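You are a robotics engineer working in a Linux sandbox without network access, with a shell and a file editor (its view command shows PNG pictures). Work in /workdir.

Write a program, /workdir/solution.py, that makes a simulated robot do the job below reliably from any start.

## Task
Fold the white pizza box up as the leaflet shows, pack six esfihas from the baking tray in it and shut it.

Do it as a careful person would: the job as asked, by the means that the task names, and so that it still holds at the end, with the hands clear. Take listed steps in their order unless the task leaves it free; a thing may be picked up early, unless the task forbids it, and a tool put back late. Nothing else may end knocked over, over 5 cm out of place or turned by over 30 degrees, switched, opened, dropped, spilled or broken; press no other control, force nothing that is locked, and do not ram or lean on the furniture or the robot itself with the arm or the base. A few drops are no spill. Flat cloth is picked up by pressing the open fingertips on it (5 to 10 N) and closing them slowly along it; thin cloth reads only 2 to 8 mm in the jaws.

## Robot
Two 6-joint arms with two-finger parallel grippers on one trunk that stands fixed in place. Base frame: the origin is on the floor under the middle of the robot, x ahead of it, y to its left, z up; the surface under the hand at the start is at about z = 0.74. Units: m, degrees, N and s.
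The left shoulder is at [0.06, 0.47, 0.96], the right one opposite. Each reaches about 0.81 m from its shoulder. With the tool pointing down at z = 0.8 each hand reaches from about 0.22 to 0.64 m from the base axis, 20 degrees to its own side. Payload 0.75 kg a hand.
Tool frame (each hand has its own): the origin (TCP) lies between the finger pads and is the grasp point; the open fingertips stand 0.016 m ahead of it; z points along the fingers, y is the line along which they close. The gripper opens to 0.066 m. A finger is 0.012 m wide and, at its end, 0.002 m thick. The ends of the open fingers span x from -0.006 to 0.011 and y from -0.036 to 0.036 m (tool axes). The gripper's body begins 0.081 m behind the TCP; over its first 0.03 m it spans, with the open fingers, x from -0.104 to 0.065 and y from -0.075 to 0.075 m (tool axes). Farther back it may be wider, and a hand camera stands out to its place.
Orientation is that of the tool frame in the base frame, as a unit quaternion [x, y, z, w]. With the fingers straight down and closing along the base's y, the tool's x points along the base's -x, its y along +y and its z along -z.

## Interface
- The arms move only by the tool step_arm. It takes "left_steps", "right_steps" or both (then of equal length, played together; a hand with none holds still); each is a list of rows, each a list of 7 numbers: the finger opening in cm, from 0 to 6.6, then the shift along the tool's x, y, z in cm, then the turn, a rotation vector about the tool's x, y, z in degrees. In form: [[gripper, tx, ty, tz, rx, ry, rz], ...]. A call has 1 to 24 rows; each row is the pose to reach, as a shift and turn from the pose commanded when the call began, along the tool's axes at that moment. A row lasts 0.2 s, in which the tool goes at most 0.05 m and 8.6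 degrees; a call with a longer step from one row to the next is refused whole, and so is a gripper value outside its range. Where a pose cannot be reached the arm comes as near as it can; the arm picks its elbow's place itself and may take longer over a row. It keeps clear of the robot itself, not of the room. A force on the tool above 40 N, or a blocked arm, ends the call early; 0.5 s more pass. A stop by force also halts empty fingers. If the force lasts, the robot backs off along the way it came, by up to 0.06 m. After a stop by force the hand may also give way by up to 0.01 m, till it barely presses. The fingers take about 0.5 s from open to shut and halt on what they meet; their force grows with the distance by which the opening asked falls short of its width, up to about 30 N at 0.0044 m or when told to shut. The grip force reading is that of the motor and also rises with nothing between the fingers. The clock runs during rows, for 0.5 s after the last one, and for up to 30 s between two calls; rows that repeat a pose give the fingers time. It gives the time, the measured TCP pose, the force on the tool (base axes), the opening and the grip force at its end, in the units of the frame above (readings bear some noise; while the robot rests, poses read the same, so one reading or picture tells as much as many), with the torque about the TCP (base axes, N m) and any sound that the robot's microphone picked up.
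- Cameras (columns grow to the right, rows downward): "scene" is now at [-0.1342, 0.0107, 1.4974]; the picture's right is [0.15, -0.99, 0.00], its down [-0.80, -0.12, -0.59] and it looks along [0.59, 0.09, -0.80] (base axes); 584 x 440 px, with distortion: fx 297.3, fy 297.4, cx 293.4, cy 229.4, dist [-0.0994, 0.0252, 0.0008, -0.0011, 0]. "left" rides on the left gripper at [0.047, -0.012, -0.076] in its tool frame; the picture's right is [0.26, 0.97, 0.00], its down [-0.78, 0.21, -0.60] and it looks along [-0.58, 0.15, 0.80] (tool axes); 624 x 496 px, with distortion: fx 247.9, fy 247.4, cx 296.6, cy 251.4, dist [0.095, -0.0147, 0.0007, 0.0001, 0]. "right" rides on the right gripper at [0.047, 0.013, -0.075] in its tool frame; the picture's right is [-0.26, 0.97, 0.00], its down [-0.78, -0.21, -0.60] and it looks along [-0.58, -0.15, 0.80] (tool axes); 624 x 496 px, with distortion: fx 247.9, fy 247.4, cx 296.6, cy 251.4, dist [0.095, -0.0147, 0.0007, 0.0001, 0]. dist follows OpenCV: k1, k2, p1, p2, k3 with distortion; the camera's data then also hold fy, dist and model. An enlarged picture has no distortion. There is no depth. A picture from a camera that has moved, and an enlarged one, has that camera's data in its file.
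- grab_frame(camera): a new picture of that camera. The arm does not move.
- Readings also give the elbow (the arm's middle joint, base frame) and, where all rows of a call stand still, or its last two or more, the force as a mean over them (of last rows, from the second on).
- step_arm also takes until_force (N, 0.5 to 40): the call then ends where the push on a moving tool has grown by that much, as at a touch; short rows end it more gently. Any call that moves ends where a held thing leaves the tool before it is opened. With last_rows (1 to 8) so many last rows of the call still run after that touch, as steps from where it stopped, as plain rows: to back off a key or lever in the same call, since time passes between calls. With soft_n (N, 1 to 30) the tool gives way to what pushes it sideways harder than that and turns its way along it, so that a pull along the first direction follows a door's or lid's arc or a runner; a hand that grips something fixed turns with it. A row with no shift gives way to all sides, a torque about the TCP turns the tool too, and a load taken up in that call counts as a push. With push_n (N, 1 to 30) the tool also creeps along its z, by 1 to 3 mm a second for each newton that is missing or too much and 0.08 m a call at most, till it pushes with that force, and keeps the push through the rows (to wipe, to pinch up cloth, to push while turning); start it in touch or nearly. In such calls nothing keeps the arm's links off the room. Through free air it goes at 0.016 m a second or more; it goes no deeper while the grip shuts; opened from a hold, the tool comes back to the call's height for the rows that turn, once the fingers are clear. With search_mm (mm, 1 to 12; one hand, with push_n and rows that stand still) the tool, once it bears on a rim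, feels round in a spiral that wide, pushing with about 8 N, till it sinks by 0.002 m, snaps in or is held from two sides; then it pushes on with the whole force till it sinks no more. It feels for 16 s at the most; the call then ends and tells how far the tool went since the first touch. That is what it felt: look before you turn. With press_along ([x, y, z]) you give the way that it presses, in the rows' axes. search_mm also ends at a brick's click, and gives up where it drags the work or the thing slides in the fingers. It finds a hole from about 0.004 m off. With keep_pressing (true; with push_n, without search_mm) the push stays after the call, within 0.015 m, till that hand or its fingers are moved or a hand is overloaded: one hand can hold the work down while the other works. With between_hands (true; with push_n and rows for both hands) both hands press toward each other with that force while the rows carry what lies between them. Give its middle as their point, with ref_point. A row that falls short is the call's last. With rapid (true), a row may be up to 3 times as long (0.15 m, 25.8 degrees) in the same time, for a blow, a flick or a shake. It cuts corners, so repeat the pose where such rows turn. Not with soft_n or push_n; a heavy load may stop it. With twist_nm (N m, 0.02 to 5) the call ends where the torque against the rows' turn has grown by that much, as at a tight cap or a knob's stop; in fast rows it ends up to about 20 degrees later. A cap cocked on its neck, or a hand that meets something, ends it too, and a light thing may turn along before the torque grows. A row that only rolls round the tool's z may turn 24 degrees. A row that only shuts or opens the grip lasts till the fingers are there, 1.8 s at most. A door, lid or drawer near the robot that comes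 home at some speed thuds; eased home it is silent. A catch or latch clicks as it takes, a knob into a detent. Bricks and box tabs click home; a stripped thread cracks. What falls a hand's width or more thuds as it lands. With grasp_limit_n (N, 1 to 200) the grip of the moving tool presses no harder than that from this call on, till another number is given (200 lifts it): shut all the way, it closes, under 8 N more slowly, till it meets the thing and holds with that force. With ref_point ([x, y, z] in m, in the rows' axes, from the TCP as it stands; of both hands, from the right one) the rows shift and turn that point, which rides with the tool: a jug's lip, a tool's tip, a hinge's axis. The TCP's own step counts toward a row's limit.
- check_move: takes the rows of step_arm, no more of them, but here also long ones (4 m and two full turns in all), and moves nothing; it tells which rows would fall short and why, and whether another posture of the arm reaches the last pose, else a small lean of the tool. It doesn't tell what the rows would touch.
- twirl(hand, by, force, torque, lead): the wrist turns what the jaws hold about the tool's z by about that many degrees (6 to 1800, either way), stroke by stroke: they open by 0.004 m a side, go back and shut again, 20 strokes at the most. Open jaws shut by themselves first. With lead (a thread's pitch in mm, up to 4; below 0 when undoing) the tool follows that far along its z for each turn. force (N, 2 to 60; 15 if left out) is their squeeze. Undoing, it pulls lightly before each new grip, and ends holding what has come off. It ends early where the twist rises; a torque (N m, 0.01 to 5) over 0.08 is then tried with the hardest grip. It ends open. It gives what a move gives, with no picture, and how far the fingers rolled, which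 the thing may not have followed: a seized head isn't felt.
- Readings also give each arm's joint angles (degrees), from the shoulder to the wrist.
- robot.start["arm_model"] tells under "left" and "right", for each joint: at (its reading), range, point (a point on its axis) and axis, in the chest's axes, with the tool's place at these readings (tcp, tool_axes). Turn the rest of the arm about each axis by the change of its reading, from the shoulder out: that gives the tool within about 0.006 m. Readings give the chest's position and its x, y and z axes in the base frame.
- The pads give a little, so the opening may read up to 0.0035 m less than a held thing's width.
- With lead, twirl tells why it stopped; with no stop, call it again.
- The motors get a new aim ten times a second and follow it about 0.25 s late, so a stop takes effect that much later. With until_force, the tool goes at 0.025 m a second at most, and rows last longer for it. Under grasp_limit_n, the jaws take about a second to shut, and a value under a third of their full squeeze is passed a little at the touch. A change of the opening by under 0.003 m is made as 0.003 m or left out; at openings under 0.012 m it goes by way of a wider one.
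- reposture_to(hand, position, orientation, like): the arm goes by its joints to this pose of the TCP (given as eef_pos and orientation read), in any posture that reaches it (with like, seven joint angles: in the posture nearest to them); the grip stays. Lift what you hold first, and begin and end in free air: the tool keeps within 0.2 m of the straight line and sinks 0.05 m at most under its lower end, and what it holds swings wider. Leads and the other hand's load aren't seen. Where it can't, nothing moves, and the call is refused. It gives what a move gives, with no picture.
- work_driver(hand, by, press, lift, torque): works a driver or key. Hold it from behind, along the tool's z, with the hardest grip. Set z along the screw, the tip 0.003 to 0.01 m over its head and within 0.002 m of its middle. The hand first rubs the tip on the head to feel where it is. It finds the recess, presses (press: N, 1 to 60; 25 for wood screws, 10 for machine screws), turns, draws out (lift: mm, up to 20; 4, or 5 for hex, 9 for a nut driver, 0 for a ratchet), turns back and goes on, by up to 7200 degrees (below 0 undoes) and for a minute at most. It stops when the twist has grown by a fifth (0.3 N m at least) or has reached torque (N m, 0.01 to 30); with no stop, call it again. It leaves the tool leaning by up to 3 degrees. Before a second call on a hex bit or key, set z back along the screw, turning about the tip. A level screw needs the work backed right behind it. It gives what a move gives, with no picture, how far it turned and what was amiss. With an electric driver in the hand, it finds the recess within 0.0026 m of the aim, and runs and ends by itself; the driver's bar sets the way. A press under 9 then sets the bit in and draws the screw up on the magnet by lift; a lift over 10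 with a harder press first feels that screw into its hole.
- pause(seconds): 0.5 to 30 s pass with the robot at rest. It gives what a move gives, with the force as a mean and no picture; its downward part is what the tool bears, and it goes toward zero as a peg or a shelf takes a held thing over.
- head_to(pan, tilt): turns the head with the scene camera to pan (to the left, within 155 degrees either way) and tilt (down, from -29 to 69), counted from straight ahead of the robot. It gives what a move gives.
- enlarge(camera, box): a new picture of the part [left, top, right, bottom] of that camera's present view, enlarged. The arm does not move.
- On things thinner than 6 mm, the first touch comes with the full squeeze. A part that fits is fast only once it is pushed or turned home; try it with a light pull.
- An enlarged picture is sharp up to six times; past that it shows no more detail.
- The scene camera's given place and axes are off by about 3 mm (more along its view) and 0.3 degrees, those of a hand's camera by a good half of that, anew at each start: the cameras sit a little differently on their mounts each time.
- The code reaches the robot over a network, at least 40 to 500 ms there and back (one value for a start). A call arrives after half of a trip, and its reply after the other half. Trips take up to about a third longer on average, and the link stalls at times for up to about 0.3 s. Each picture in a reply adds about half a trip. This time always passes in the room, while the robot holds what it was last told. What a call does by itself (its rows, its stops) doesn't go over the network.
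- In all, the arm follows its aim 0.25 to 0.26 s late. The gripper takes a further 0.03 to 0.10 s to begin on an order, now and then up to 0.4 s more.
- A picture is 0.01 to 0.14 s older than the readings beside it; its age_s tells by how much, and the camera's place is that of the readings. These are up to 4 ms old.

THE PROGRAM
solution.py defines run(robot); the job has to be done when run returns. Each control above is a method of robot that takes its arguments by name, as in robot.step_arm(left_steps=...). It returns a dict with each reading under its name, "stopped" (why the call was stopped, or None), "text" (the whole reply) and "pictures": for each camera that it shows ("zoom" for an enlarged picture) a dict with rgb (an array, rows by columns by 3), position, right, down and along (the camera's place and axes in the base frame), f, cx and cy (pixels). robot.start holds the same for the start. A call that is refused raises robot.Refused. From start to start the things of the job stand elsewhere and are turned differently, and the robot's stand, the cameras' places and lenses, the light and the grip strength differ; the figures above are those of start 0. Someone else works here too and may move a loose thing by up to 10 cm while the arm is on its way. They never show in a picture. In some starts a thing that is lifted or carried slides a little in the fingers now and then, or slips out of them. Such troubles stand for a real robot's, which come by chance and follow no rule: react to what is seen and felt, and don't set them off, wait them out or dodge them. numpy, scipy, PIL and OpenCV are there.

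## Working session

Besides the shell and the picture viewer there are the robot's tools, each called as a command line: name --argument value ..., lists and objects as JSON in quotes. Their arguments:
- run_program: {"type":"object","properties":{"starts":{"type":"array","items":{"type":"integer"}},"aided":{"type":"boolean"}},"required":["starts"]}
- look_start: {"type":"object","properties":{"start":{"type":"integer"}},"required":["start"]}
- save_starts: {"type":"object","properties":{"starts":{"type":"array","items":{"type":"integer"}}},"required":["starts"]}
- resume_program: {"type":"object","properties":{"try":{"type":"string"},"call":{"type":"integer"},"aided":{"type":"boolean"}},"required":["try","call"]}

Start 0 reads:
clock: 0.0
left_eef_pos: [0.3517, 0.0324, 1.0152]
left_orientation: [0.002, 1.0, 0.011, -0.006]
left_force: [1.8, -1.9, 0.4]
left_moment: [0.05, 0.04, -0.02]
left_gripper_width: 0.066
left_gripper_force: 0.0
left_joint angles: [56.3, 39.6, 0.0, 38.4, 0.0, 103.3, 56.0]
left_elbow: [0.1911, 0.273, 1.1528]
right_eef_pos: [0.3662, -0.3431, 0.9855]
right_orientation: [-0.003, 1.0, -0.003, -0.008]
right_force: [-0.4, 0.0, -0.2]
right_moment: [0.0, -0.01, 0.01]
right_gripper_width: 0.066
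right_gripper_force: 0.1
right_joint angles: [22.4, -2.8, 0.0, 107.8, 0.0, 76.1, 22.1]
right_elbow: [0.101, -0.453, 1.2632]
chest position: [0.0001, 0.0001, 0.9601]
chest axes: [[1.0, 0.0004, 0.0], [-0.0004, 1.0, 0.0], [0.0, 0.0, 1.0]]
head pan, tilt: [8.4, 53.6]
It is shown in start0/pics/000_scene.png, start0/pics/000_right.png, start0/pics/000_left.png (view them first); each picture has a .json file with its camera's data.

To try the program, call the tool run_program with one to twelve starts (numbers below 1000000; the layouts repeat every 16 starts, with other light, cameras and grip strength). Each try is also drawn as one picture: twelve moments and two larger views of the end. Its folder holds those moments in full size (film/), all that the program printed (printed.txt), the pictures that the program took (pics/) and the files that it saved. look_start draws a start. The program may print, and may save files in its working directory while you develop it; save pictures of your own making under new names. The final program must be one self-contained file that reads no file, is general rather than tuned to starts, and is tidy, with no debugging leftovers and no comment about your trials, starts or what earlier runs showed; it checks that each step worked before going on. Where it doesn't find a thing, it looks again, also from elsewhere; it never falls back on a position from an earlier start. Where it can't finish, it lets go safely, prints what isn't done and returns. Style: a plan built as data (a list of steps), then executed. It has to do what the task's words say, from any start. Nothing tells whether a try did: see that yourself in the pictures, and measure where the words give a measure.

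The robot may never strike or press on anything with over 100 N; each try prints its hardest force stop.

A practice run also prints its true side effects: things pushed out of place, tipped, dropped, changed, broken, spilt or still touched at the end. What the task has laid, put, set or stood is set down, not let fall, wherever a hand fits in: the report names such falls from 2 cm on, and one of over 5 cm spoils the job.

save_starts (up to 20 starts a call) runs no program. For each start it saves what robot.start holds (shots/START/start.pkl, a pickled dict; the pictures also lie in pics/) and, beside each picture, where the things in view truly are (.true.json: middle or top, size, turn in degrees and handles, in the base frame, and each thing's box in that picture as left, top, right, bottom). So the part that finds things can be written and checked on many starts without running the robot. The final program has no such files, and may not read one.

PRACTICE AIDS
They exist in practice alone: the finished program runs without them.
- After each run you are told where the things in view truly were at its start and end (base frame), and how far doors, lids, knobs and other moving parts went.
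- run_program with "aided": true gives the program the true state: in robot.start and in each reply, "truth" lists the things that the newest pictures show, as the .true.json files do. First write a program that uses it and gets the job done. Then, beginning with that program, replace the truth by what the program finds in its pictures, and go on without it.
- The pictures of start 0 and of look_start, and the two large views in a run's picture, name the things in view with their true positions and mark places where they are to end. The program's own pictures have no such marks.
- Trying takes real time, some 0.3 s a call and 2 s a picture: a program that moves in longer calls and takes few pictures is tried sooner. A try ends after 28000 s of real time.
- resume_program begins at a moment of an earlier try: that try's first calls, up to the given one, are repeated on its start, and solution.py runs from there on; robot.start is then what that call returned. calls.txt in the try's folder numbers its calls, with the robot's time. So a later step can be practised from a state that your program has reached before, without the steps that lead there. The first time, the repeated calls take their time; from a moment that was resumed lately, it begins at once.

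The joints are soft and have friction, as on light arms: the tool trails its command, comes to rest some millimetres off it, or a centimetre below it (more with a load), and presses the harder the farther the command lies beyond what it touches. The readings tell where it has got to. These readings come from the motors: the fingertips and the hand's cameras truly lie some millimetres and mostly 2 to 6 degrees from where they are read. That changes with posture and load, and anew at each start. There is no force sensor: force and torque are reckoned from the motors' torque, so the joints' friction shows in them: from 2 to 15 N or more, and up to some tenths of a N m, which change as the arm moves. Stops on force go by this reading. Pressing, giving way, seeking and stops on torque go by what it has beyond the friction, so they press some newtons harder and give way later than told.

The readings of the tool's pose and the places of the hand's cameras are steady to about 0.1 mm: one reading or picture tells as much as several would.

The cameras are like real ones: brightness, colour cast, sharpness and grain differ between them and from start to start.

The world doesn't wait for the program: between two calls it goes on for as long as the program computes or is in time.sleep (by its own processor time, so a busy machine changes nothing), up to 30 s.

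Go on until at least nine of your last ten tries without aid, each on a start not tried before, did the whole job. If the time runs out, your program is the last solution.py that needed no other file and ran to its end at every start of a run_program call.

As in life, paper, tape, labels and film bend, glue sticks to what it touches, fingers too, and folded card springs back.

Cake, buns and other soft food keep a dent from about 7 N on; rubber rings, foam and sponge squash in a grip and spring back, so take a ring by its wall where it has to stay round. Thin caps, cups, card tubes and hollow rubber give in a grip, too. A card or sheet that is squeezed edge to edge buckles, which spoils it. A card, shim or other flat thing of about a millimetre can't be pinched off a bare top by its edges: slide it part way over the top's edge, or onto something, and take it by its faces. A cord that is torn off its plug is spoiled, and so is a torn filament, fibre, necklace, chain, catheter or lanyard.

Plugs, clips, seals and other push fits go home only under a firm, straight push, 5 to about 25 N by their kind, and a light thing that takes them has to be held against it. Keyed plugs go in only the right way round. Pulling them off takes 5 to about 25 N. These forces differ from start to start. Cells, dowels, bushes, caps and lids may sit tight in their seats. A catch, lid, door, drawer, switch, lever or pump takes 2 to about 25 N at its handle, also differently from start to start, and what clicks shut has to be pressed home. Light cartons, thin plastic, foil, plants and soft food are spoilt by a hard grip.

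```bash
cd /workdir; ls -laR . | head -50; nproc; free -g; python3 -c "import sys,numpy,scipy,cv2,PIL;print(sys.version,numpy.__version__,scipy.__version__,cv2.__version__,PIL.__version__)"
```

```text
.:
total 16
drwxr-xr-x  4 agent agent 4096 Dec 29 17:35 .
drwxr-xr-x 22 root  root  4096 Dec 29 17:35 ..
drwxr-xr-x  2 agent agent 4096 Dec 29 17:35 pics
drwxr-xr-x  3 agent agent 4096 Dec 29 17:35 start0

./pics:
total 8
drwxr-xr-x 2 agent agent 4096 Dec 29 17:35 .
drwxr-xr-x 4 agent agent 4096 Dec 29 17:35 ..

./start0:
total 12
drwxr-xr-x 3 agent agent 4096 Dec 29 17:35 .
drwxr-xr-x 4 agent agent 4096 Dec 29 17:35 ..
drwxr-xr-x 2 agent agent 4096 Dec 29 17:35 pics

./start0/pics:
total 1124
drwxr-xr-x 2 agent agent   4096 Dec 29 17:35 .
drwxr-xr-x 3 agent agent   4096 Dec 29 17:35 ..
-rw-r--r-- 1 agent agent    274 Jan  1  1970 000_left.json
-rw-r--r-- 1 agent agent 363662 Jan  1  1970 000_left.png
-rw-r--r-- 1 agent agent    273 Jan  1  1970 000_right.json
-rw-r--r-- 1 agent agent 419377 Jan  1  1970 000_right.png
-rw-r--r-- 1 agent agent    277 Jan  1  1970 000_scene.json
-rw-r--r-- 1 agent agent 340898 Jan  1  1970 000_scene.png
2
               total        used        free      shared  buff/cache   available
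Mem:               3           0           3           0           0           3
Swap:              0           0           0
3.13.15 (main, Aug  5 2026, 12:25:43) [GCC 15.3.0] 2.3.5 1.16.1 4.12.0 12.3.0
```

View /workdir/start0/pics/000_scene.png

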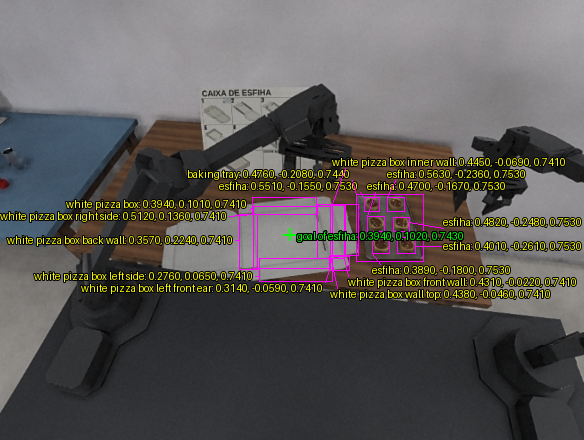

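View /workdir/start0/pics/000_right.png

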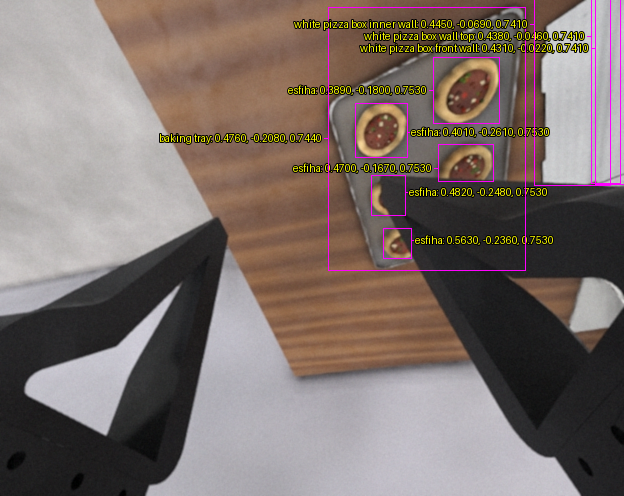

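View /workdir/start0/pics/000_left.png

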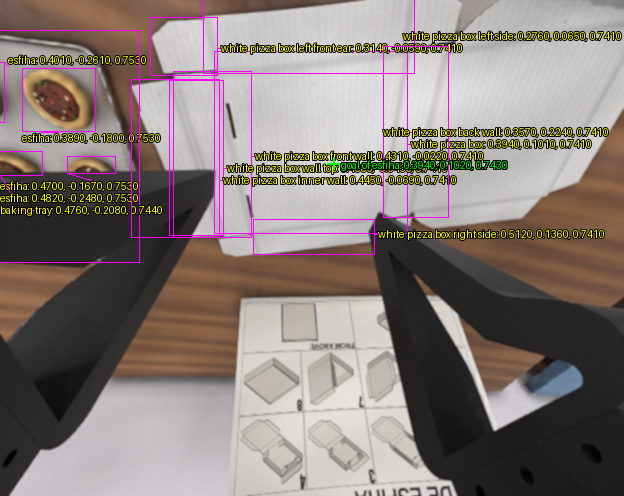

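save_starts --starts '[0,1,2,3,4,5,6,7,8,9,10,11,12,13,14,15]'

```text
shots/0: start.pkl, pics/000_scene.true.json, pics/000_right.true.json, pics/000_left.true.json
shots/1: start.pkl, pics/000_scene.true.json, pics/000_right.true.json, pics/000_left.true.json
shots/2: start.pkl, pics/000_scene.true.json, pics/000_right.true.json, pics/000_left.true.json
shots/3: start.pkl, pics/000_scene.true.json, pics/000_right.true.json, pics/000_left.true.json
shots/4: start.pkl, pics/000_scene.true.json, pics/000_right.true.json, pics/000_left.true.json
shots/5: start.pkl, pics/000_scene.true.json, pics/000_right.true.json, pics/000_left.true.json
shots/6: start.pkl, pics/000_scene.true.json, pics/000_right.true.json, pics/000_left.true.json
shots/7: start.pkl, pics/000_scene.true.json, pics/000_right.true.json, pics/000_left.true.json
shots/8: start.pkl, pics/000_scene.true.json, pics/000_right.true.json, pics/000_left.true.json
shots/9: start.pkl, pics/000_scene.true.json, pics/000_right.true.json, pics/000_left.true.json
shots/10: start.pkl, pics/000_scene.true.json, pics/000_right.true.json, pics/000_left.true.json
shots/11: start.pkl, pics/000_scene.true.json, pics/000_right.true.json, pics/000_left.true.json
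shots/12: start.pkl, pics/000_scene.true.json, pics/000_right.true.json, pics/000_left.true.json
shots/13: start.pkl, pics/000_scene.true.json, pics/000_right.true.json, pics/000_left.true.json
shots/14: start.pkl, pics/000_scene.true.json, pics/000_right.true.json, pics/000_left.true.json
shots/15: start.pkl, pics/000_scene.true.json, pics/000_right.true.json, pics/000_left.true.json
```

```bash
cd /workdir; cat start0/pics/*.json; ls -R shots | head -40; ls pics | head -20
```

```text
{"position": [0.3057, 0.0184, 1.091], "right": [-0.2525, 0.9673, 0.0238], "down": [0.7845, 0.1903, 0.5903], "along": [0.5663, 0.1677, -0.8069], "f": 247.9, "cx": 296.6, "cy": 251.4, "fy": 247.4, "dist": [0.095, -0.0147, 0.0007, 0.0001, 0], "model": "radial", "age_s": 0.032}{"position": [0.3195, -0.3317, 1.061], "right": [0.2508, 0.968, -0.0092], "down": [0.7865, -0.1982, 0.585], "along": [0.5644, -0.154, -0.811], "f": 247.9, "cx": 296.6, "cy": 251.4, "fy": 247.4, "dist": [0.095, -0.0147, 0.0007, 0.0001, 0], "model": "radial", "age_s": 0.026}{"position": [-0.1342, 0.0107, 1.4974], "right": [0.1465, -0.9892, 0.0], "down": [-0.7961, -0.1179, -0.5936], "along": [0.5872, 0.087, -0.8047], "f": 297.3, "cx": 293.4, "cy": 229.4, "fy": 297.4, "dist": [-0.0994, 0.0252, 0.0008, -0.0011, 0], "model": "radial", "age_s": 0.044}shots:
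0
1
10
11
12
13
14
15
2
3
4
5
6
7
8
9

shots/0:
pics
start.pkl

shots/0/pics:
000_left.json
000_left.png
000_left.true.json
000_right.json
000_right.png
000_right.true.json
000_scene.json
000_scene.png
000_scene.true.json

shots/1:
pics
start.pkl

shots/1/pics:
000_left.json
000_left.png
```

```bash
cd /workdir; cat shots/0/pics/000_scene.true.json; echo; python3 -c "
import pickle
s=pickle.load(open('shots/0/start.pkl','rb'))
for k,v in s.items():
    if k=='pictures':
        for c,p in v.items(): print(c,{a:(b if a!='rgb' else b.shape) for a,b in p.items()})
    else: print(k,':',v)
"
python3 -c "
from PIL import Image
W=Image.new('RGB',(584*4,440*4))
for i in range(16):
    W.paste(Image.open(f'/workdir/shots/{i}/pics/000_scene.png'),((i%4)*584,(i//4)*440))
W.save('/tmp/all.png')
"
```

```text
{"time_s": 0.0, "things": [{"name": "white pizza box", "centre": [0.394, 0.101, 0.741], "size": [0.203, 0.213, 0.003], "yaw": 17.0, "tilt": 0, "foot_top_z": [0.74, 0.743], "box": [253, 206, 330, 268]}, {"name": "esfiha", "centre": [0.389, -0.18, 0.753], "size": [0.052, 0.051, 0.018], "yaw": -81.0, "tilt": 0, "foot_top_z": [0.744, 0.762], "box": [372, 237, 389, 253]}, {"name": "white pizza box inside", "top": [0.394, 0.102, 0.743], "size": [0.176, 0.176], "yaw": 17.0}, {"name": "esfiha", "centre": [0.47, -0.167, 0.753], "size": [0.052, 0.051, 0.018], "yaw": 19.0, "tilt": 0, "foot_top_z": [0.744, 0.762], "box": [367, 216, 384, 231]}, {"name": "esfiha", "centre": [0.401, -0.261, 0.753], "size": [0.052, 0.051, 0.018], "yaw": -31.0, "tilt": 0, "foot_top_z": [0.744, 0.762], "box": [397, 237, 415, 253]}, {"name": "esfiha", "centre": [0.563, -0.236, 0.753], "size": [0.052, 0.051, 0.018], "yaw": 169.0, "tilt": 0, "foot_top_z": [0.744, 0.762], "box": [387, 197, 404, 211]}, {"name": "esfiha",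 "centre": [0.551, -0.155, 0.753], "size": [0.052, 0.051, 0.018], "yaw": 119.0, "tilt": 0, "foot_top_z": [0.744, 0.762], "box": [364, 197, 379, 211]}, {"name": "esfiha", "centre": [0.482, -0.248, 0.753], "size": [0.052, 0.051, 0.018], "yaw": 69.0, "tilt": 0, "foot_top_z": [0.744, 0.762], "box": [393, 217, 409, 231]}, {"name": "white pizza box left side", "centre": [0.276, 0.065, 0.741], "moves": "turns", "axis": [-0.29, 0.96, 0.0], "pivot": [0.297, 0.072, 0.741], "now": 0.0, "shut_open": [90.0, 0.0], "box": [259, 258, 332, 281]}, {"name": "white pizza box front wall", "centre": [0.431, -0.022, 0.741], "moves": "turns", "axis": [-0.96, -0.29, 0.0], "pivot": [0.425, -0.001, 0.741], "now": -0.0, "shut_open": [90.0, 0.0], "box": [317, 204, 344, 258]}, {"name": "white pizza box left front ear", "centre": [0.314, -0.059, 0.741], "handles": [[0.328, -0.077, 0.741]], "moves": "turns", "axis": [-0.96, -0.29, 0.0], "pivot": [0.305, -0.034, 0.741], "now": 0.0, "shut_open": [90.0, 0.0], "box": [329, 256, 349, 270]}, {"name": "baking tray", "centre": [0.476, -0.208, 0.744], "size": [0.175, 0.26, 0.009], "yaw": -81.0, "tilt": 0, "foot_top_z": [0.74, 0.749], "box": [356, 194, 423, 261]}, {"name": "white pizza box wall top", "centre": [0.438, -0.046, 0.741], "moves": "turns", "axis": [-0.96, -0.29, 0.0], "pivot": [0.437, -0.042, 0.741], "now": 0.0, "shut_open": [90.0, 0.0], "box": [330, 205, 345, 255]}, {"name": "white pizza box inner wall", "centre": [0.445, -0.069, 0.741], "handles": [[0.449, -0.082, 0.741]], "moves": "turns", "axis": [-0.96, -0.29, 0.0], "pivot": [0.439, -0.049, 0.741], "now": 0.0, "shut_open": [90.0, 0.0], "box": [332, 204, 358, 255]}, {"name": "white pizza box back wall", "centre": [0.357, 0.224, 0.741], "moves": "turns", "axis": [0.96, 0.29, 0.0], "pivot": [0.363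, 0.203, 0.741], "now": -0.0, "shut_open": [90.0, 0.0], "box": [239, 214, 257, 269]}, {"name": "white pizza box right side", "centre": [0.512, 0.136, 0.741], "moves": "turns", "axis": [0.29, -0.96, 0.0], "pivot": [0.491, 0.13, 0.741], "now": 0.0, "shut_open": [90.0, 0.0], "box": [252, 197, 316, 214]}]}
stopped : None
text : clock: 0.0
left_eef_pos: [0.3517, 0.0324, 1.0152]
left_orientation: [0.002, 1.0, 0.011, -0.006]
left_force: [1.8, -1.9, 0.4]
left_moment: [0.05, 0.04, -0.02]
left_gripper_width: 0.066
left_gripper_force: 0.0
left_joint angles: [56.3, 39.6, 0.0, 38.4, 0.0, 103.3, 56.0]
left_elbow: [0.1911, 0.273, 1.1528]
right_eef_pos: [0.3662, -0.3431, 0.9855]
right_orientation: [-0.003, 1.0, -0.003, -0.008]
right_force: [-0.4, 0.0, -0.2]
right_moment: [0.0, -0.01, 0.01]
right_gripper_width: 0.066
right_gripper_force: 0.1
right_joint angles: [22.4, -2.8, 0.0, 107.8, 0.0, 76.1, 22.1]
right_elbow: [0.101, -0.453, 1.2632]
chest position: [0.0001, 0.0001, 0.9601]
chest axes: [[1.0, 0.0004, 0.0], [-0.0004, 1.0, 0.0], [0.0, 0.0, 1.0]]
head pan, tilt: [8.4, 53.6]
clock : 0.0
left_eef_pos : [0.3517, 0.0324, 1.0152]
left_orientation : [0.002, 1.0, 0.011, -0.006]
left_force : [1.8, -1.9, 0.4]
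left_moment : [0.05, 0.04, -0.02]
left_gripper_width : 0.066
left_gripper_force : 0.0
left_joint angles : [56.3, 39.6, 0.0, 38.4, 0.0, 103.3, 56.0]
left_elbow : [0.1911, 0.273, 1.1528]
right_eef_pos : [0.3662, -0.3431, 0.9855]
right_orientation : [-0.003, 1.0, -0.003, -0.008]
right_force : [-0.4, 0.0, -0.2]
right_moment : [0.0, -0.01, 0.01]
right_gripper_width : 0.066
right_gripper_force : 0.1
right_joint angles : [22.4, -2.8, 0.0, 107.8, 0.0, 76.1, 22.1]
right_elbow : [0.101, -0.453, 1.2632]
chest position : [0.0001, 0.0001, 0.9601]
chest axes : [[1.0, 0.0004, 0.0], [-0.0004, 1.0, 0.0], [0.0, 0.0, 1.0]]
head pan, tilt : [8.4, 53.6]
scene {'position': array([-0.1342,  0.0107,  1.4974]), 'right': array([ 0.1465, -0.9892,  0.    ]), 'down': array([-0.7961, -0.1179, -0.5936]), 'along': array([ 0.5872,  0.087 , -0.8047]), 'f': 297.3, 'cx': 293.4, 'cy': 229.4, 'fy': 297.4, 'dist': array([-0.0994,  0.0252,  0.0008, -0.0011,  0.    ]), 'model': 'radial', 'age_s': 0.044, 'rgb': (440, 584, 3)}
right {'position': array([ 0.3195, -0.3317,  1.061 ]), 'right': array([ 0.2508,  0.968 , -0.0092]), 'down': array([ 0.7865, -0.1982,  0.585 ]), 'along': array([ 0.5644, -0.154 , -0.811 ]), 'f': 247.9, 'cx': 296.6, 'cy': 251.4, 'fy': 247.4, 'dist': array([ 0.095 , -0.0147,  0.0007,  0.0001,  0.    ]), 'model': 'radial', 'age_s': 0.026, 'rgb': (496, 624, 3)}
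left {'position': array([0.3057, 0.0184, 1.091 ]), 'right': array([-0.2525,  0.9673,  0.0238]), 'down': array([0.7845, 0.1903, 0.5903]), 'along': array([ 0.5663,  0.1677, -0.8069]), 'f': 247.9, 'cx': 296.6, 'cy': 251.4, 'fy': 247.4, 'dist': array([ 0.095 , -0.0147,  0.0007,  0.0001,  0.    ]), 'model': 'radial', 'age_s': 0.032, 'rgb': (496, 624, 3)}
arm_model : {'left': {'at': [56.31, 39.62, 0.0, 38.45, 0.0, 103.33, 56.03], 'range': [[-175.0, 175.0], [-104.0, 70.0], [0.0, 0.0], [2.0, 178.0], [-175.0, 175.0], [-105.0, 126.0], [-175.0, 175.0]], 'point': [[0.06, 0.47, -0.048], [0.06, 0.47, 0.0], [0.06, 0.47, 0.0], [0.1916, 0.2726, 0.1931], [0.3001, 0.1098, 0.2345], [0.3543, 0.0284, 0.2551], [0.3529, 0.0305, 0.1504]], 'axis': [[0.0, 0.0, -1.0], [0.8321, 0.5546, 0.0], [0.0, 0.0, 0.0], [0.8321, 0.5546, 0.0], [-0.5426, 0.8141, -0.2068], [0.8321, 0.5546, 0.0], [0.0135, -0.0203, 0.9997]], 'slides': [False, False, False, False, False, False, False], 'tcp': [0.3517, 0.0324, 0.0554], 'tool_axes': [[-0.9999, 0.004, 0.0128], [0.0042, 0.9998, 0.0202], [-0.0127, 0.0203, -0.9997]]}, 'right': {'at': [22.45, -2.83, 0.0, 107.77, 0.05, 76.07, 22.13], 'range': [[-175.0, 175.0], [-104.0, 70.0], [0.0, 0.0], [2.0, 178.0], [-175.0, 175.0], [-105.0, 126.0], [-175.0, 175.0]], 'point': [[0.06, -0.47, -0.0481], [0.06, -0.47, 0.0], [0.06, -0.47, 0.0], [0.1013, -0.4529, 0.3026], [0.2799, -0.3792, 0.251], [0.3692, -0.3423, 0.2252], [0.3675, -0.3429, 0.1205]], 'axis': [[0.0, 0.0, 1.0], [-0.3818, 0.9242, 0.0], [0.0, 0.0, 0.0], [-0.3818, 0.9242, 0.0], [0.893, 0.3689, -0.2578], [-0.3816, 0.9243, 0.0008], [-0.0166, -0.006, -0.9998]], 'slides': [False, False, False, False, False, False, False], 'tcp': [0.366, -0.3434, 0.0255], 'tool_axes': [[-0.9999, -0.0045, 0.0158], [-0.0046, 1.0, -0.0059], [-0.0158, -0.006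, -0.9999]]}}
```

View /tmp/all.png

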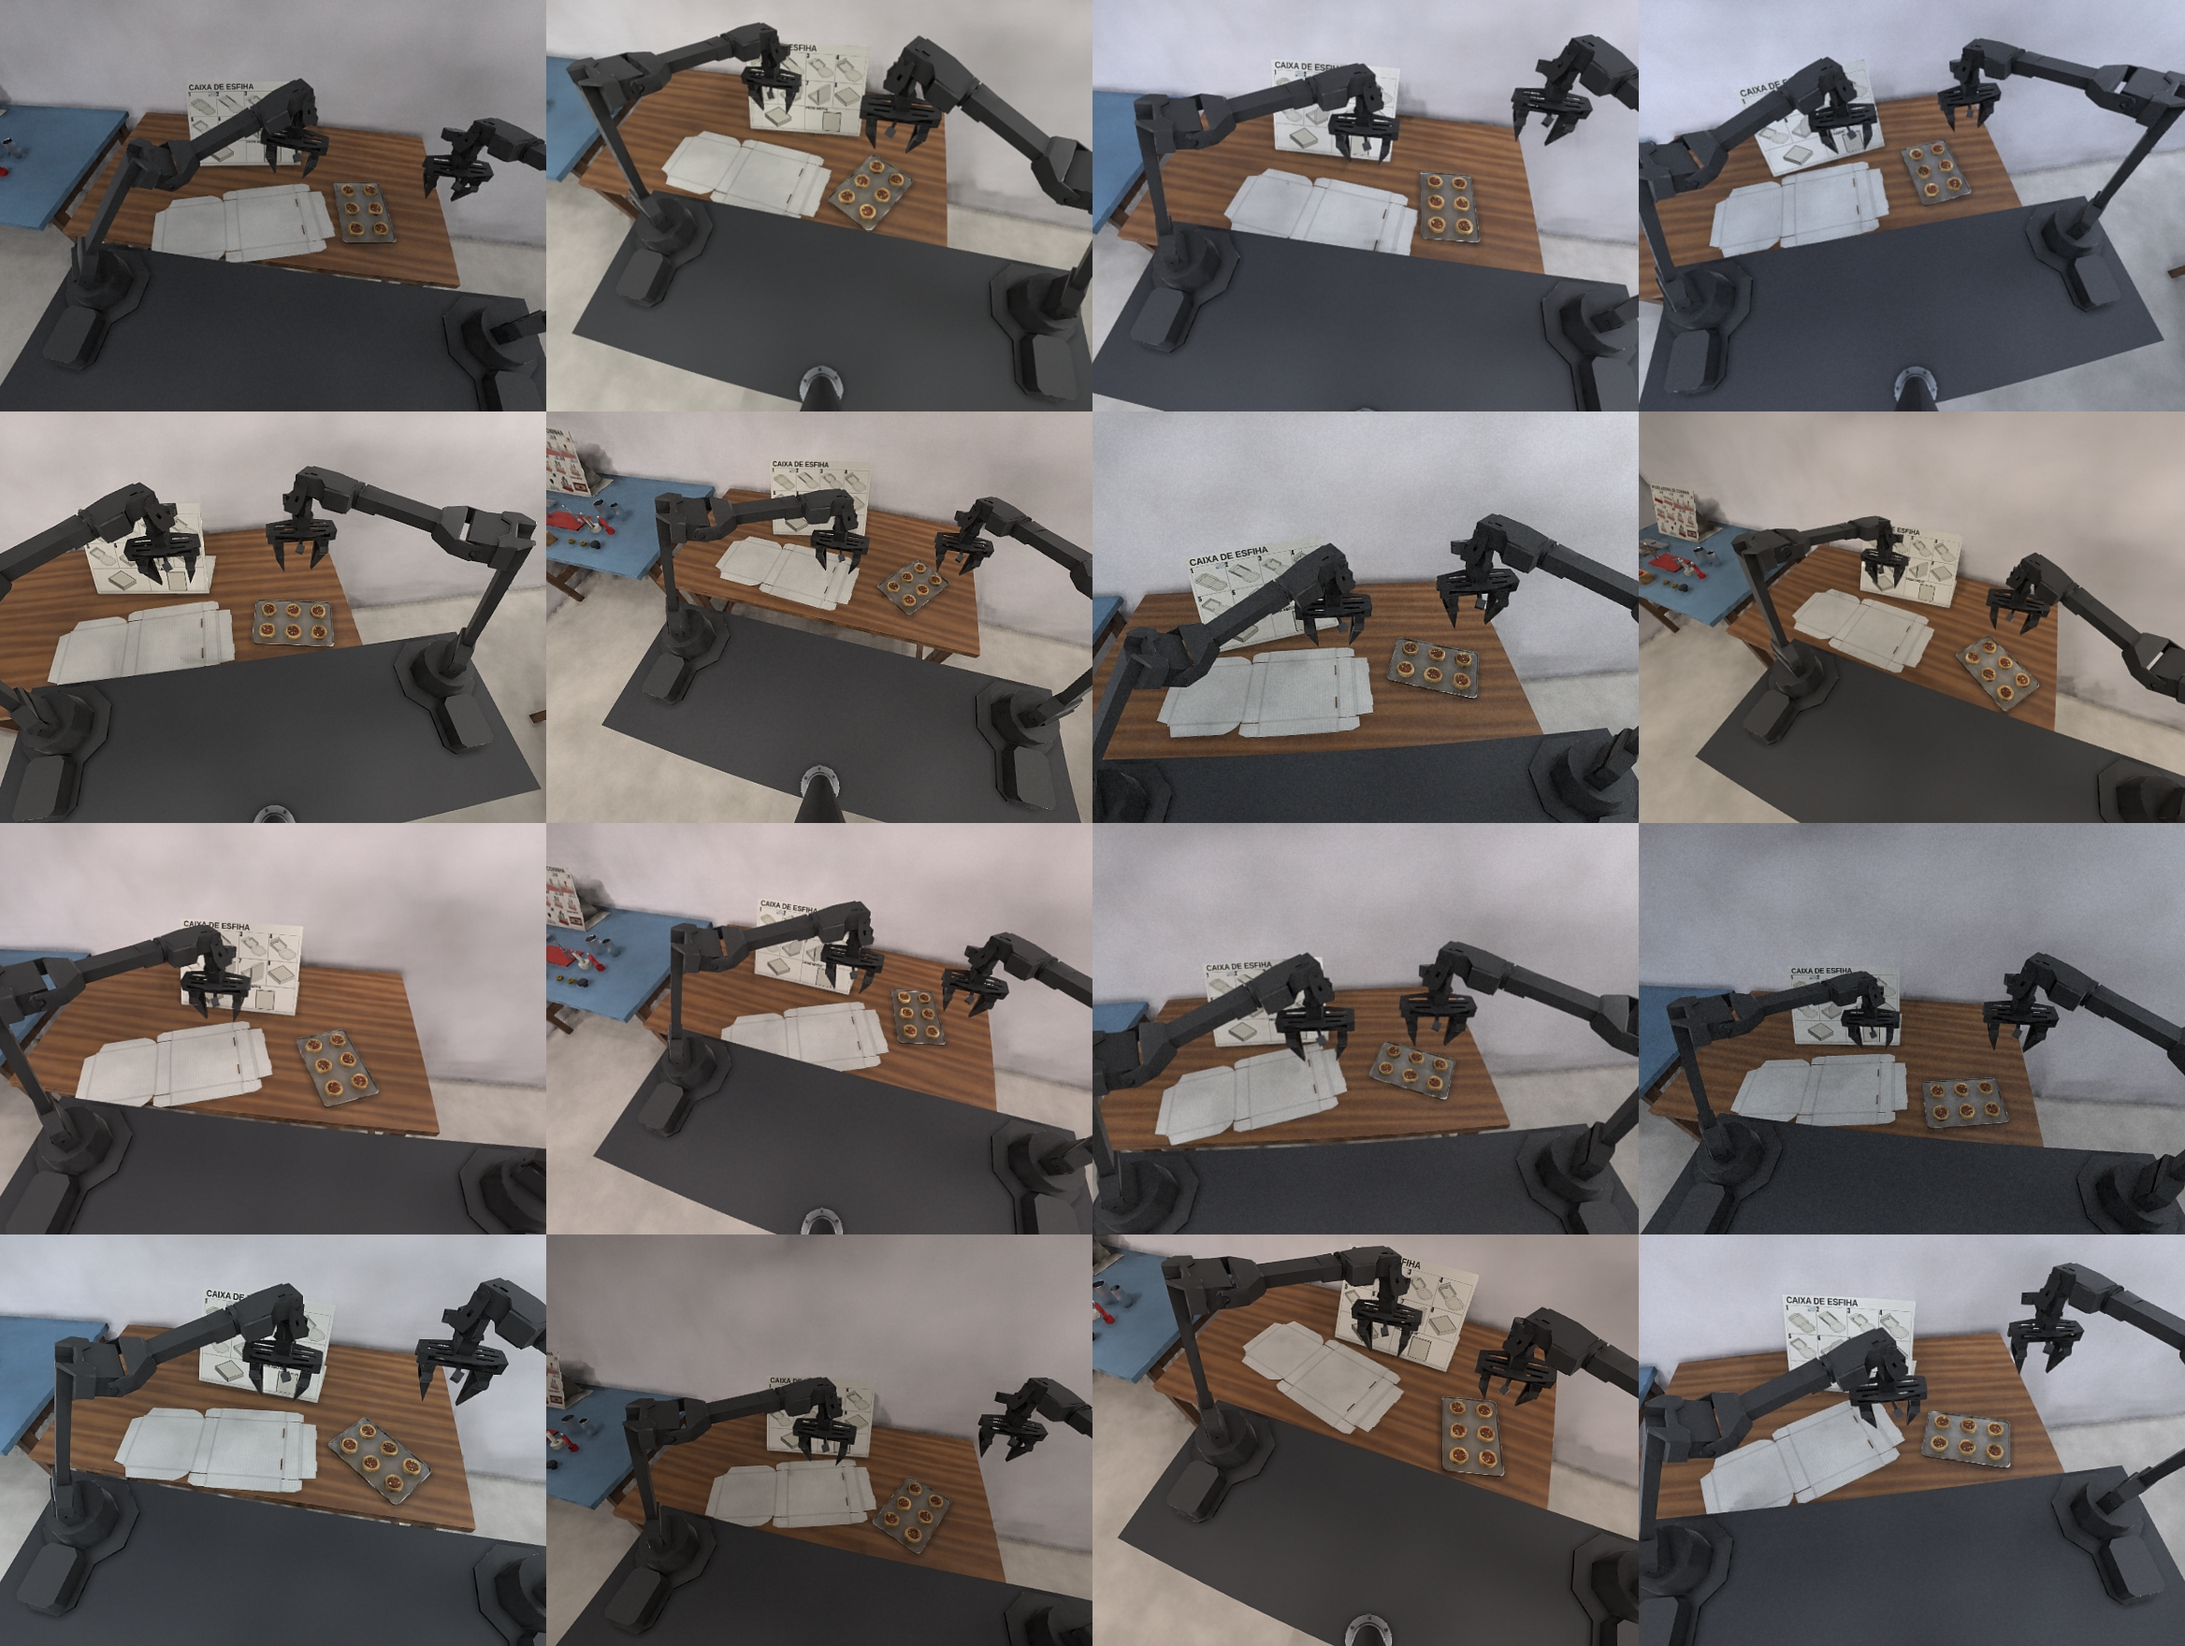

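```bash
cd /workdir; python3 - <<'E'
import json,pickle,numpy as np
for i in range(16):
    t=json.load(open(f'shots/{i}/pics/000_scene.true.json'))['things']
    s=pickle.load(open(f'shots/{i}/start.pkl','rb'))
    d={x['name']:x for x in t}
    b=d.get('white pizza box');tr=d.get('baking tray')
    es=[x for x in t if x['name']=='esfiha']
    print(i,b['centre'],b['size'],b['yaw'],'| tray',tr['centre'],tr['size'],tr['yaw'],len(es),es[0]['size'],'| cam',s['pictures']['scene']['position'],s['pictures']['scene']['f'],s['head pan, tilt'],s['chest position'])
    print('    ',sorted(set(x['name'].replace('white pizza box ','') for x in t)))
E
cat > solution.py <<'E'
import numpy as np
from PIL import Image
def run(robot):
    s=robot.start
    print(robot.start.get('truth'))
    r=robot.reposture_to(hand='left',position=[0.25,0.55,1.15],orientation=[0,1,0,0])
    print(r['text'])
    r=robot.head_to(pan=15,tilt=42)
    print(r['text'])
    print(r['pictures'].keys())
    r=robot.grab_frame(camera='scene')
    p=r['pictures']['scene']
    def proj(X):
        d=np.array(X)-p['position']
        return np.array([d@p['right'],d@p['down']])/(d@p['along'])*p['f']+[p['cx'],p['cy']]
    c=proj([0.70,0.17,0.83])
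    print(c)
    for w in (90,):
        r=robot.enlarge(camera='scene',box=[int(c[0]-w),int(c[1]-w*.75),int(c[0]+w),int(c[1]+w*.75)])
        print(r['text'],{k:v for k,v in r['pictures']['zoom'].items() if k!='rgb'},r['pictures']['zoom']['rgb'].shape)
    for dx in (-30,30):
        for dy in (-22,22):
            r=robot.enlarge(camera='scene',box=[int(c[0]+dx-40),int(c[1]+dy-30),int(c[0]+dx+40),int(c[1]+dy+30)])
    c=proj([0.38,0.2,0.74])
    r=robot.enlarge(camera='scene',box=[int(c[0]-120),int(c[1]-90),int(c[0]+120),int(c[1]+90)])
E
```

```text
0 [0.394, 0.101, 0.741] [0.203, 0.213, 0.003] 17.0 | tray [0.476, -0.208, 0.744] [0.175, 0.26, 0.009] -81.0 6 [0.052, 0.051, 0.018] | cam [-0.1342  0.0107  1.4974] 297.3 [8.4, 53.6] [0.0001, 0.0001, 0.9601]
     ['back wall', 'baking tray', 'esfiha', 'front wall', 'inner wall', 'inside', 'left front ear', 'left side', 'right side', 'wall top', 'white pizza box']Traceback (most recent call last):
  File "<stdin>", line 8, in <module>
TypeError: 'NoneType' object is not subscriptable
```

run_program --starts '[0]' --aided true

```text
start 0: the program ran to its end; ended at 7 s after 9 calls; force stops 0; side effects: none; picture: runs/002_start0/film.png
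truly, at the start (base frame, m): white pizza box middle [0.394, 0.101, 0.741], turned 17.0 degrees; esfiha middle [0.389, -0.18, 0.753], turned -81.0 degrees; white pizza box inside top [0.394, 0.102, 0.743], turned 17.0 degrees; esfiha middle [0.47, -0.167, 0.753], turned 19.0 degrees; esfiha middle [0.401, -0.261, 0.753], turned -31.0 degrees; esfiha middle [0.563, -0.236, 0.753], turned 169.0 degrees; esfiha middle [0.551, -0.155, 0.753], turned 119.0 degrees; esfiha middle [0.482, -0.248, 0.753], turned 69.0 degrees; white pizza box left side middle [0.276, 0.065, 0.741], turned to 0.0 degrees (shut 90.0, open 0.0); white pizza box front wall middle [0.431, -0.022, 0.741], turned to -0.0 degrees (shut 90.0, open 0.0); white pizza box left front ear middle [0.314, -0.059, 0.741], turned to 0.0 degrees (shut 90.0, open 0.0); baking tray middle [0.476, -0.208, 0.744], turned -81.0 degrees; white pizza box wall top middle [0.438, -0.046, 0.741], turned to 0.0 degrees (shut 90.0, open 0.0); white pizza box inner wall middle [0.445, -0.069, 0.741], turned to 0.0 degrees (shut 90.0, open 0.0); white pizza box back wall middle [0.357, 0.224, 0.741], turned to -0.0 degrees (shut 90.0, open 0.0); white pizza box right side middle [0.512, 0.136, 0.741], turned to 0.0 degrees (shut 90.0, open 0.0)
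truly, at the end (base frame, m): white pizza box middle [0.394, 0.101, 0.741], turned 17.0 degrees; esfiha middle [0.389, -0.18, 0.753], turned -81.0 degrees; white pizza box inside top [0.394, 0.102, 0.743], turned 17.0 degrees; esfiha middle [0.47, -0.167, 0.753], turned 19.0 degrees; esfiha middle [0.401, -0.261, 0.753], turned -31.0 degrees; esfiha middle [0.563, -0.236, 0.753], turned 169.0 degrees; esfiha middle [0.551, -0.155, 0.753], turned 119.0 degrees; esfiha middle [0.482, -0.248, 0.753], turned 69.0 degrees; baking tray middle [0.476, -0.208, 0.744], turned -81.0 degrees; white pizza box inner wall middle [0.445, -0.069, 0.741], turned to 0.0 degrees (shut 90.0, open 0.0); white pizza box left front ear middle [0.314, -0.059, 0.741], turned to 0.0 degrees (shut 90.0, open 0.0); white pizza box wall top middle [0.438, -0.046, 0.741], turned to 0.0 degrees (shut 90.0, open 0.0); white pizza box front wall middle [0.431, -0.022, 0.741], turned to -0.0 degrees (shut 90.0, open 0.0); white pizza box lid flap middle [0.287, 0.455, 0.741], turned to 0.0 degrees (shut 90.0, open 0.0)
truly, parts that move: white pizza box left side turns from 90 (shut) to 0 (open) degrees: 0 at the start, 0 to 0 on the way, 0 at the end; white pizza box front wall turns from 90 (shut) to 0 (open) degrees: -0 at the start, -0 to -0 on the way, -0 at the end; white pizza box left front ear turns from 90 (shut) to 0 (open) degrees: 0 at the start, 0 to 0 on the way, 0 at the end; white pizza box wall top turns from 90 (shut) to 0 (open) degrees: 0 at the start, 0 to 0 on the way, 0 at the end; white pizza box inner wall turns from 90 (shut) to 0 (open) degrees: 0 at the start, 0 to 0 on the way, 0 at the end; white pizza box back wall turns from 90 (shut) to 0 (open) degrees: -0 at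 the start, -0 to -0 on the way, -0 at the end; white pizza box right side turns from 90 (shut) to 0 (open) degrees: 0 at the start, 0 to 0 on the way, 0 at the end; white pizza box lid flap turns from 90 (shut) to 0 (open) degrees: 0 at the start, 0 to 0 on the way, 0 at the end
0.042, 0.741], 'now': 0.0, 'shut_open': [90.0, 0.0]}, {'name': 'white pizza box inner wall', 'centre': [0.445, -0.069, 0.741], 'handles': [[0.449, -0.082, 0.741]], 'moves': 'turns', 'axis': [-0.96, -0.29, 0.0], 'pivot': [0.439, -0.049, 0.741], 'now': 0.0, 'shut_open': [90.0, 0.0]}, {'name': 'white pizza box back wall', 'centre': [0.357, 0.224, 0.741], 'moves': 'turns', 'axis': [0.96, 0.29, 0.0], 'pivot': [0.363, 0.203, 0.741], 'now': -0.0, 'shut_open': [90.0, 0.0]}, {'name': 'white pizza box right side', 'centre': [0.512, 0.136, 0.741], 'moves': 'turns', 'axis': [0.29, -0.96, 0.0], 'pivot': [0.491, 0.13, 0.741], 'now': 0.0, 'shut_open': [90.0, 0.0]}]
clock: 2.4
left_eef_pos: [0.2533, 0.549, 1.1475]
left_orientation: [0.002, 1.0, -0.003, -0.004]
left_force: [4.6, 0.9, 4.3]
left_moment: [-0.01, -0.06, 0.06]
left_gripper_width: 0.066
left_gripper_force: 0.1
left_joint angles: [-22.4, -25.5, 0.0, 97.9, 0.1, 108.2, -22.5]
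left_elbow: [-0.01, 0.4411, 1.2559]
right_eef_pos: [0.3658, -0.3426, 0.9855]
right_orientation: [-0.002, 1.0, -0.002, -0.009]
right_force: [0.2, 0.6, 0.2]
right_moment: [-0.04, -0.01, -0.04]
right_gripper_width: 0.066
right_gripper_force: 0.0
right_joint angles: [22.4, -2.8, 0.0, 107.8, 0.3, 76.1, 22.1]
right_elbow: [0.101, -0.453, 1.2632]
chest position: [0.0001, 0.0001, 0.9601]
chest axes: [[1.0, 0.0001, 0.0], [-0.0001, 1.0, 0.0], [0.0, 0.0, 1.0]]
head pan, tilt: [8.4, 53.6]
clock: 3.9
left_eef_pos: [0.2529, 0.5489, 1.147]
left_orientation: [0.002, 1.0, -0.003, -0.004]
left_force: [4.5, 0.5, 3.7]
left_moment: [0.02, -0.03, 0.08]
left_gripper_width: 0.066
left_gripper_force: 0.1
left_joint angles: [-22.4, -25.5, 0.0, 98.0, 0.1, 108.2, -22.5]
left_elbow: [-0.01, 0.4411, 1.2559]
right_eef_pos: [0.3659, -0.3429, 0.9855]
right_orientation: [-0.002, 1.0, -0.002, -0.009]
right_force: [-0.3, -0.6, -1.4]
right_moment: [0.07, -0.09, 0.02]
right_gripper_width: 0.066
right_gripper_force: 0.1
right_joint angles: [22.4, -2.8, 0.0, 107.8, 0.2, 76.1, 22.1]
right_elbow: [0.101, -0.453, 1.2632]
chest position: [0.0001, 0.0001, 0.9601]
chest axes: [[1.0, 0.0, 0.0], [0.0, 1.0, 0.0], [0.0, 0.0, 1.0]]
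head pan, tilt: [15.0, 42.1]
dict_keys([])
[312.73391827 214.70189996]
3.18 times; it has an f, cx and cy of its own {'position': array([-0.1263,  0.0216,  1.5133]), 'right': array([ 0.2584, -0.966 ,  0.    ]), 'down': array([-0.6473, -0.1731, -0.7423]), 'along': array([ 0.7171,  0.1918, -0.6701]), 'f': 946.7, 'cx': 230.1, 'cy': 270.3, 'age_s': 0.029} (443, 584, 3)
```

```bash
cd /workdir; ls -R runs/002_start0; cat runs/002_start0/calls.txt; ls runs; python3 - <<'E'
import json,pickle,numpy as np
for i in range(16):
    t=json.load(open(f'shots/{i}/pics/000_scene.true.json'))['things']
    s=pickle.load(open(f'shots/{i}/start.pkl','rb'))
    for c in ('left','right'): t+=json.load(open(f'shots/{i}/pics/000_{c}.true.json'))['things']
    d={x['name']:x for x in t}
    b=d.get('white pizza box',{});tr=d.get('baking tray',{})
    es=[x for x in t if x['name']=='esfiha']
    print(i,b.get('centre'),b.get('size'),b.get('yaw'),'| tray',tr.get('centre'),tr.get('size'),tr.get('yaw'),len(es),es and es[0]['size'],'| cam',s['pictures']['scene']['position'],s['pictures']['scene']['f'],s['head pan, tilt'])
    print('    ',sorted(set(x['name'].replace('white pizza box ','') for x in t)))
E
```

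```text
runs/002_start0:
calls.txt
film
film.png
pics
printed.txt
solution.py

runs/002_start0/film:
00_0s.png
01_0s.png
02_0s.png
03_4s.png
04_4s.png
05_4s.png
06_4s.png
07_4s.png
08_4s.png
09_7s.png
10_7s.png
11_7s.png

runs/002_start0/pics:
000_left.json
000_left.png
000_right.json
000_right.png
000_scene.json
000_scene.png
003_scene.json
003_scene.png
004_zoom.json
004_zoom.png
005_zoom.json
005_zoom.png
006_zoom.json
006_zoom.png
007_zoom.json
007_zoom.png
008_zoom.json
008_zoom.png
009_zoom.json
009_zoom.png
1 2.4 s reposture_to
2 3.9 s head_to
3 4.1 s grab_frame
4 4.5 s enlarge
5 5.0 s enlarge
6 5.4 s enlarge
7 5.9 s enlarge
8 6.3 s enlarge
9 6.7 s enlarge
002_start0
0 [0.394, 0.101, 0.741] [0.203, 0.213, 0.003] 17.0 | tray [0.476, -0.208, 0.744] [0.175, 0.26, 0.009] -81.0 18 [0.052, 0.051, 0.018] | cam [-0.1342  0.0107  1.4974] 297.3 [8.4, 53.6]
     ['back wall', 'baking tray', 'esfiha', 'front wall', 'inner wall', 'inside', 'left front ear', 'left side', 'right side', 'wall top', 'white pizza box']
1 [0.351, 0.308, 0.741] [0.203, 0.213, 0.003] -6.0 | tray None None None 18 [0.052, 0.051, 0.018] | cam [-0.1435  0.0135  1.4878] 288.2 [12.0, 61.5]
     ['back wall', 'esfiha', 'front wall', 'inner wall', 'inside', 'leaflet', 'right back ear', 'right front ear', 'right side', 'wall top', 'white pizza box']
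2 [0.306, 0.135, 0.741] [0.203, 0.213, 0.003] -6.0 | tray None None None 18 [0.052, 0.051, 0.018] | cam [-0.138   0.0108  1.493 ] 309.3 [8.9, 57.2]
     ['back wall', 'esfiha', 'front wall', 'inner wall', 'inside', 'left side', 'right back ear', 'right front ear', 'right side', 'wall top', 'white pizza box']
3 [0.367, 0.194, 0.741] [0.203, 0.213, 0.003] 2.0 | tray [0.421, -0.191, 0.744] [0.175, 0.26, 0.009] -83.0 18 [0.052, 0.051, 0.018] | cam [-0.1427 -0.0121  1.4882] 282.7 [-10.6, 61.1]
     ['baking tray', 'esfiha', 'front wall', 'inner wall', 'inside', 'left front ear', 'left side', 'right front ear', 'right side', 'wall top', 'white pizza box']
4 [0.323, 0.258, 0.741] [0.203, 0.213, 0.003] 1.0 | tray [0.337, -0.142, 0.744] [0.175, 0.26, 0.009] 169.0 18 [0.052, 0.051, 0.018] | cam [-0.1386 -0.01    1.4922] 289.6 [-8.3, 57.7]
     ['back wall', 'baking tray', 'esfiha', 'front wall', 'inner wall', 'inside', 'left side', 'right front ear', 'right side', 'wall top', 'white pizza box']
5 [0.481, 0.239, 0.741] [0.203, 0.213, 0.003] -4.0 | tray [0.536, -0.191, 0.744] [0.175, 0.26, 0.009] -127.0 18 [0.052, 0.051, 0.018] | cam [-0.1434  0.0168  1.4887] 254.3 [14.8, 60.8]
     ['baking tray', 'esfiha', 'front wall', 'inner wall', 'inside', 'left back ear', 'left front ear', 'left side', 'right front ear', 'wall top', 'white pizza box']
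6 [0.413, 0.142, 0.741] [0.203, 0.213, 0.003] 1.0 | tray [0.463, -0.254, 0.744] [0.175, 0.26, 0.009] 161.0 18 [0.052, 0.051, 0.018] | cam [-0.1236 -0.0053  1.508 ] 347.7 [-3.6, 44.5]
     ['baking tray', 'esfiha', 'front wall', 'inner wall', 'inside', 'left front ear', 'left side', 'right front ear', 'right side', 'wall top', 'white pizza box']
7 [0.38, 0.38, 0.741] [0.203, 0.213, 0.003] -2.0 | tray [0.371, -0.085, 0.744] [0.175, 0.26, 0.009] -35.0 18 [0.052, 0.051, 0.018] | cam [-0.1357  0.0285  1.502 ] 261.9 [21.8, 50.1]
     ['back wall', 'baking tray', 'esfiha', 'front wall', 'inner wall', 'inside', 'left side', 'right front ear', 'right side', 'wall top', 'white pizza box']
8 [0.404, 0.293, 0.741] [0.203, 0.213, 0.003] 18.0 | tray None None None 18 [0.052, 0.051, 0.018] | cam [-0.1299  0.0092  1.5029] 322.8 [6.8, 49.4]
     ['esfiha', 'front wall', 'inner wall', 'inside', 'left back ear', 'left front ear', 'left side', 'right front ear', 'right side', 'wall top', 'white pizza box']
9 [0.346, 0.139, 0.741] [0.203, 0.213, 0.003] 24.0 | tray [0.531, -0.161, 0.744] [0.175, 0.26, 0.009] 104.0 18 [0.052, 0.051, 0.018] | cam [-0.1397  0.0199  1.4934] 269.2 [16.5, 56.8]
     ['baking tray', 'esfiha', 'front wall', 'inner wall', 'inside', 'left front ear', 'left side', 'right front ear', 'right side', 'wall top', 'white pizza box']
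10 [0.441, 0.245, 0.741] [0.203, 0.213, 0.003] 13.0 | tray [0.468, -0.192, 0.744] [0.175, 0.26, 0.009] -25.0 18 [0.052, 0.051, 0.018] | cam [-0.1261 -0.0052  1.5085] 308.4 [-3.7, 45.3]
     ['baking tray', 'esfiha', 'front wall', 'inner wall', 'inside', 'left back ear', 'left front ear', 'left side', 'right front ear', 'wall top', 'white pizza box']
11 [0.372, 0.282, 0.741] [0.203, 0.213, 0.003] 9.0 | tray None None None 18 [0.052, 0.051, 0.018] | cam [-0.1262  0.0079  1.5088] 286.0 [5.6, 45.2]
     ['back wall', 'esfiha', 'front wall', 'inner wall', 'inside', 'left front ear', 'left side', 'right front ear', 'right side', 'wall top', 'white pizza box']
12 [0.394, 0.186, 0.741] [0.203, 0.213, 0.003] 6.0 | tray [0.418, -0.194, 0.744] [0.175, 0.26, 0.009] 140.0 18 [0.052, 0.051, 0.018] | cam [-0.1356  0.0127  1.4963] 336.8 [10.1, 54.5]
     ['baking tray', 'esfiha', 'front wall', 'inner wall', 'inside', 'left front ear', 'left side', 'right front ear', 'right side', 'wall top', 'white pizza box']
13 [0.417, 0.166, 0.741] [0.203, 0.213, 0.003] 18.0 | tray [0.403, -0.175, 0.744] [0.175, 0.26, 0.009] 62.0 18 [0.052, 0.051, 0.018] | cam [-0.1279  0.0195  1.5093] 277.3 [13.8, 44.8]
     ['back wall', 'baking tray', 'esfiha', 'front wall', 'inner wall', 'inside', 'left back ear', 'left front ear', 'left side', 'wall top', 'white pizza box']
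14 [0.425, 0.347, 0.741] [0.203, 0.213, 0.003] -17.0 | tray [0.379, -0.103, 0.744] [0.175, 0.26, 0.009] -76.0 18 [0.052, 0.051, 0.018] | cam [-0.1469  0.0232  1.4873] 313.7 [21.1, 61.9]
     ['baking tray', 'esfiha', 'front wall', 'inner wall', 'inside', 'left front ear', 'left side', 'right front ear', 'right side', 'wall top', 'white pizza box']
15 [0.407, 0.169, 0.741] [0.203, 0.213, 0.003] 23.0 | tray [0.377, -0.238, 0.744] [0.175, 0.26, 0.009] -17.0 18 [0.052, 0.051, 0.018] | cam [-0.1367 -0.009   1.4941] 326.7 [-7.2, 56.2]
     ['baking tray', 'esfiha', 'front wall', 'inner wall', 'inside', 'left back ear', 'left front ear', 'left side', 'right front ear', 'wall top', 'white pizza box']
```

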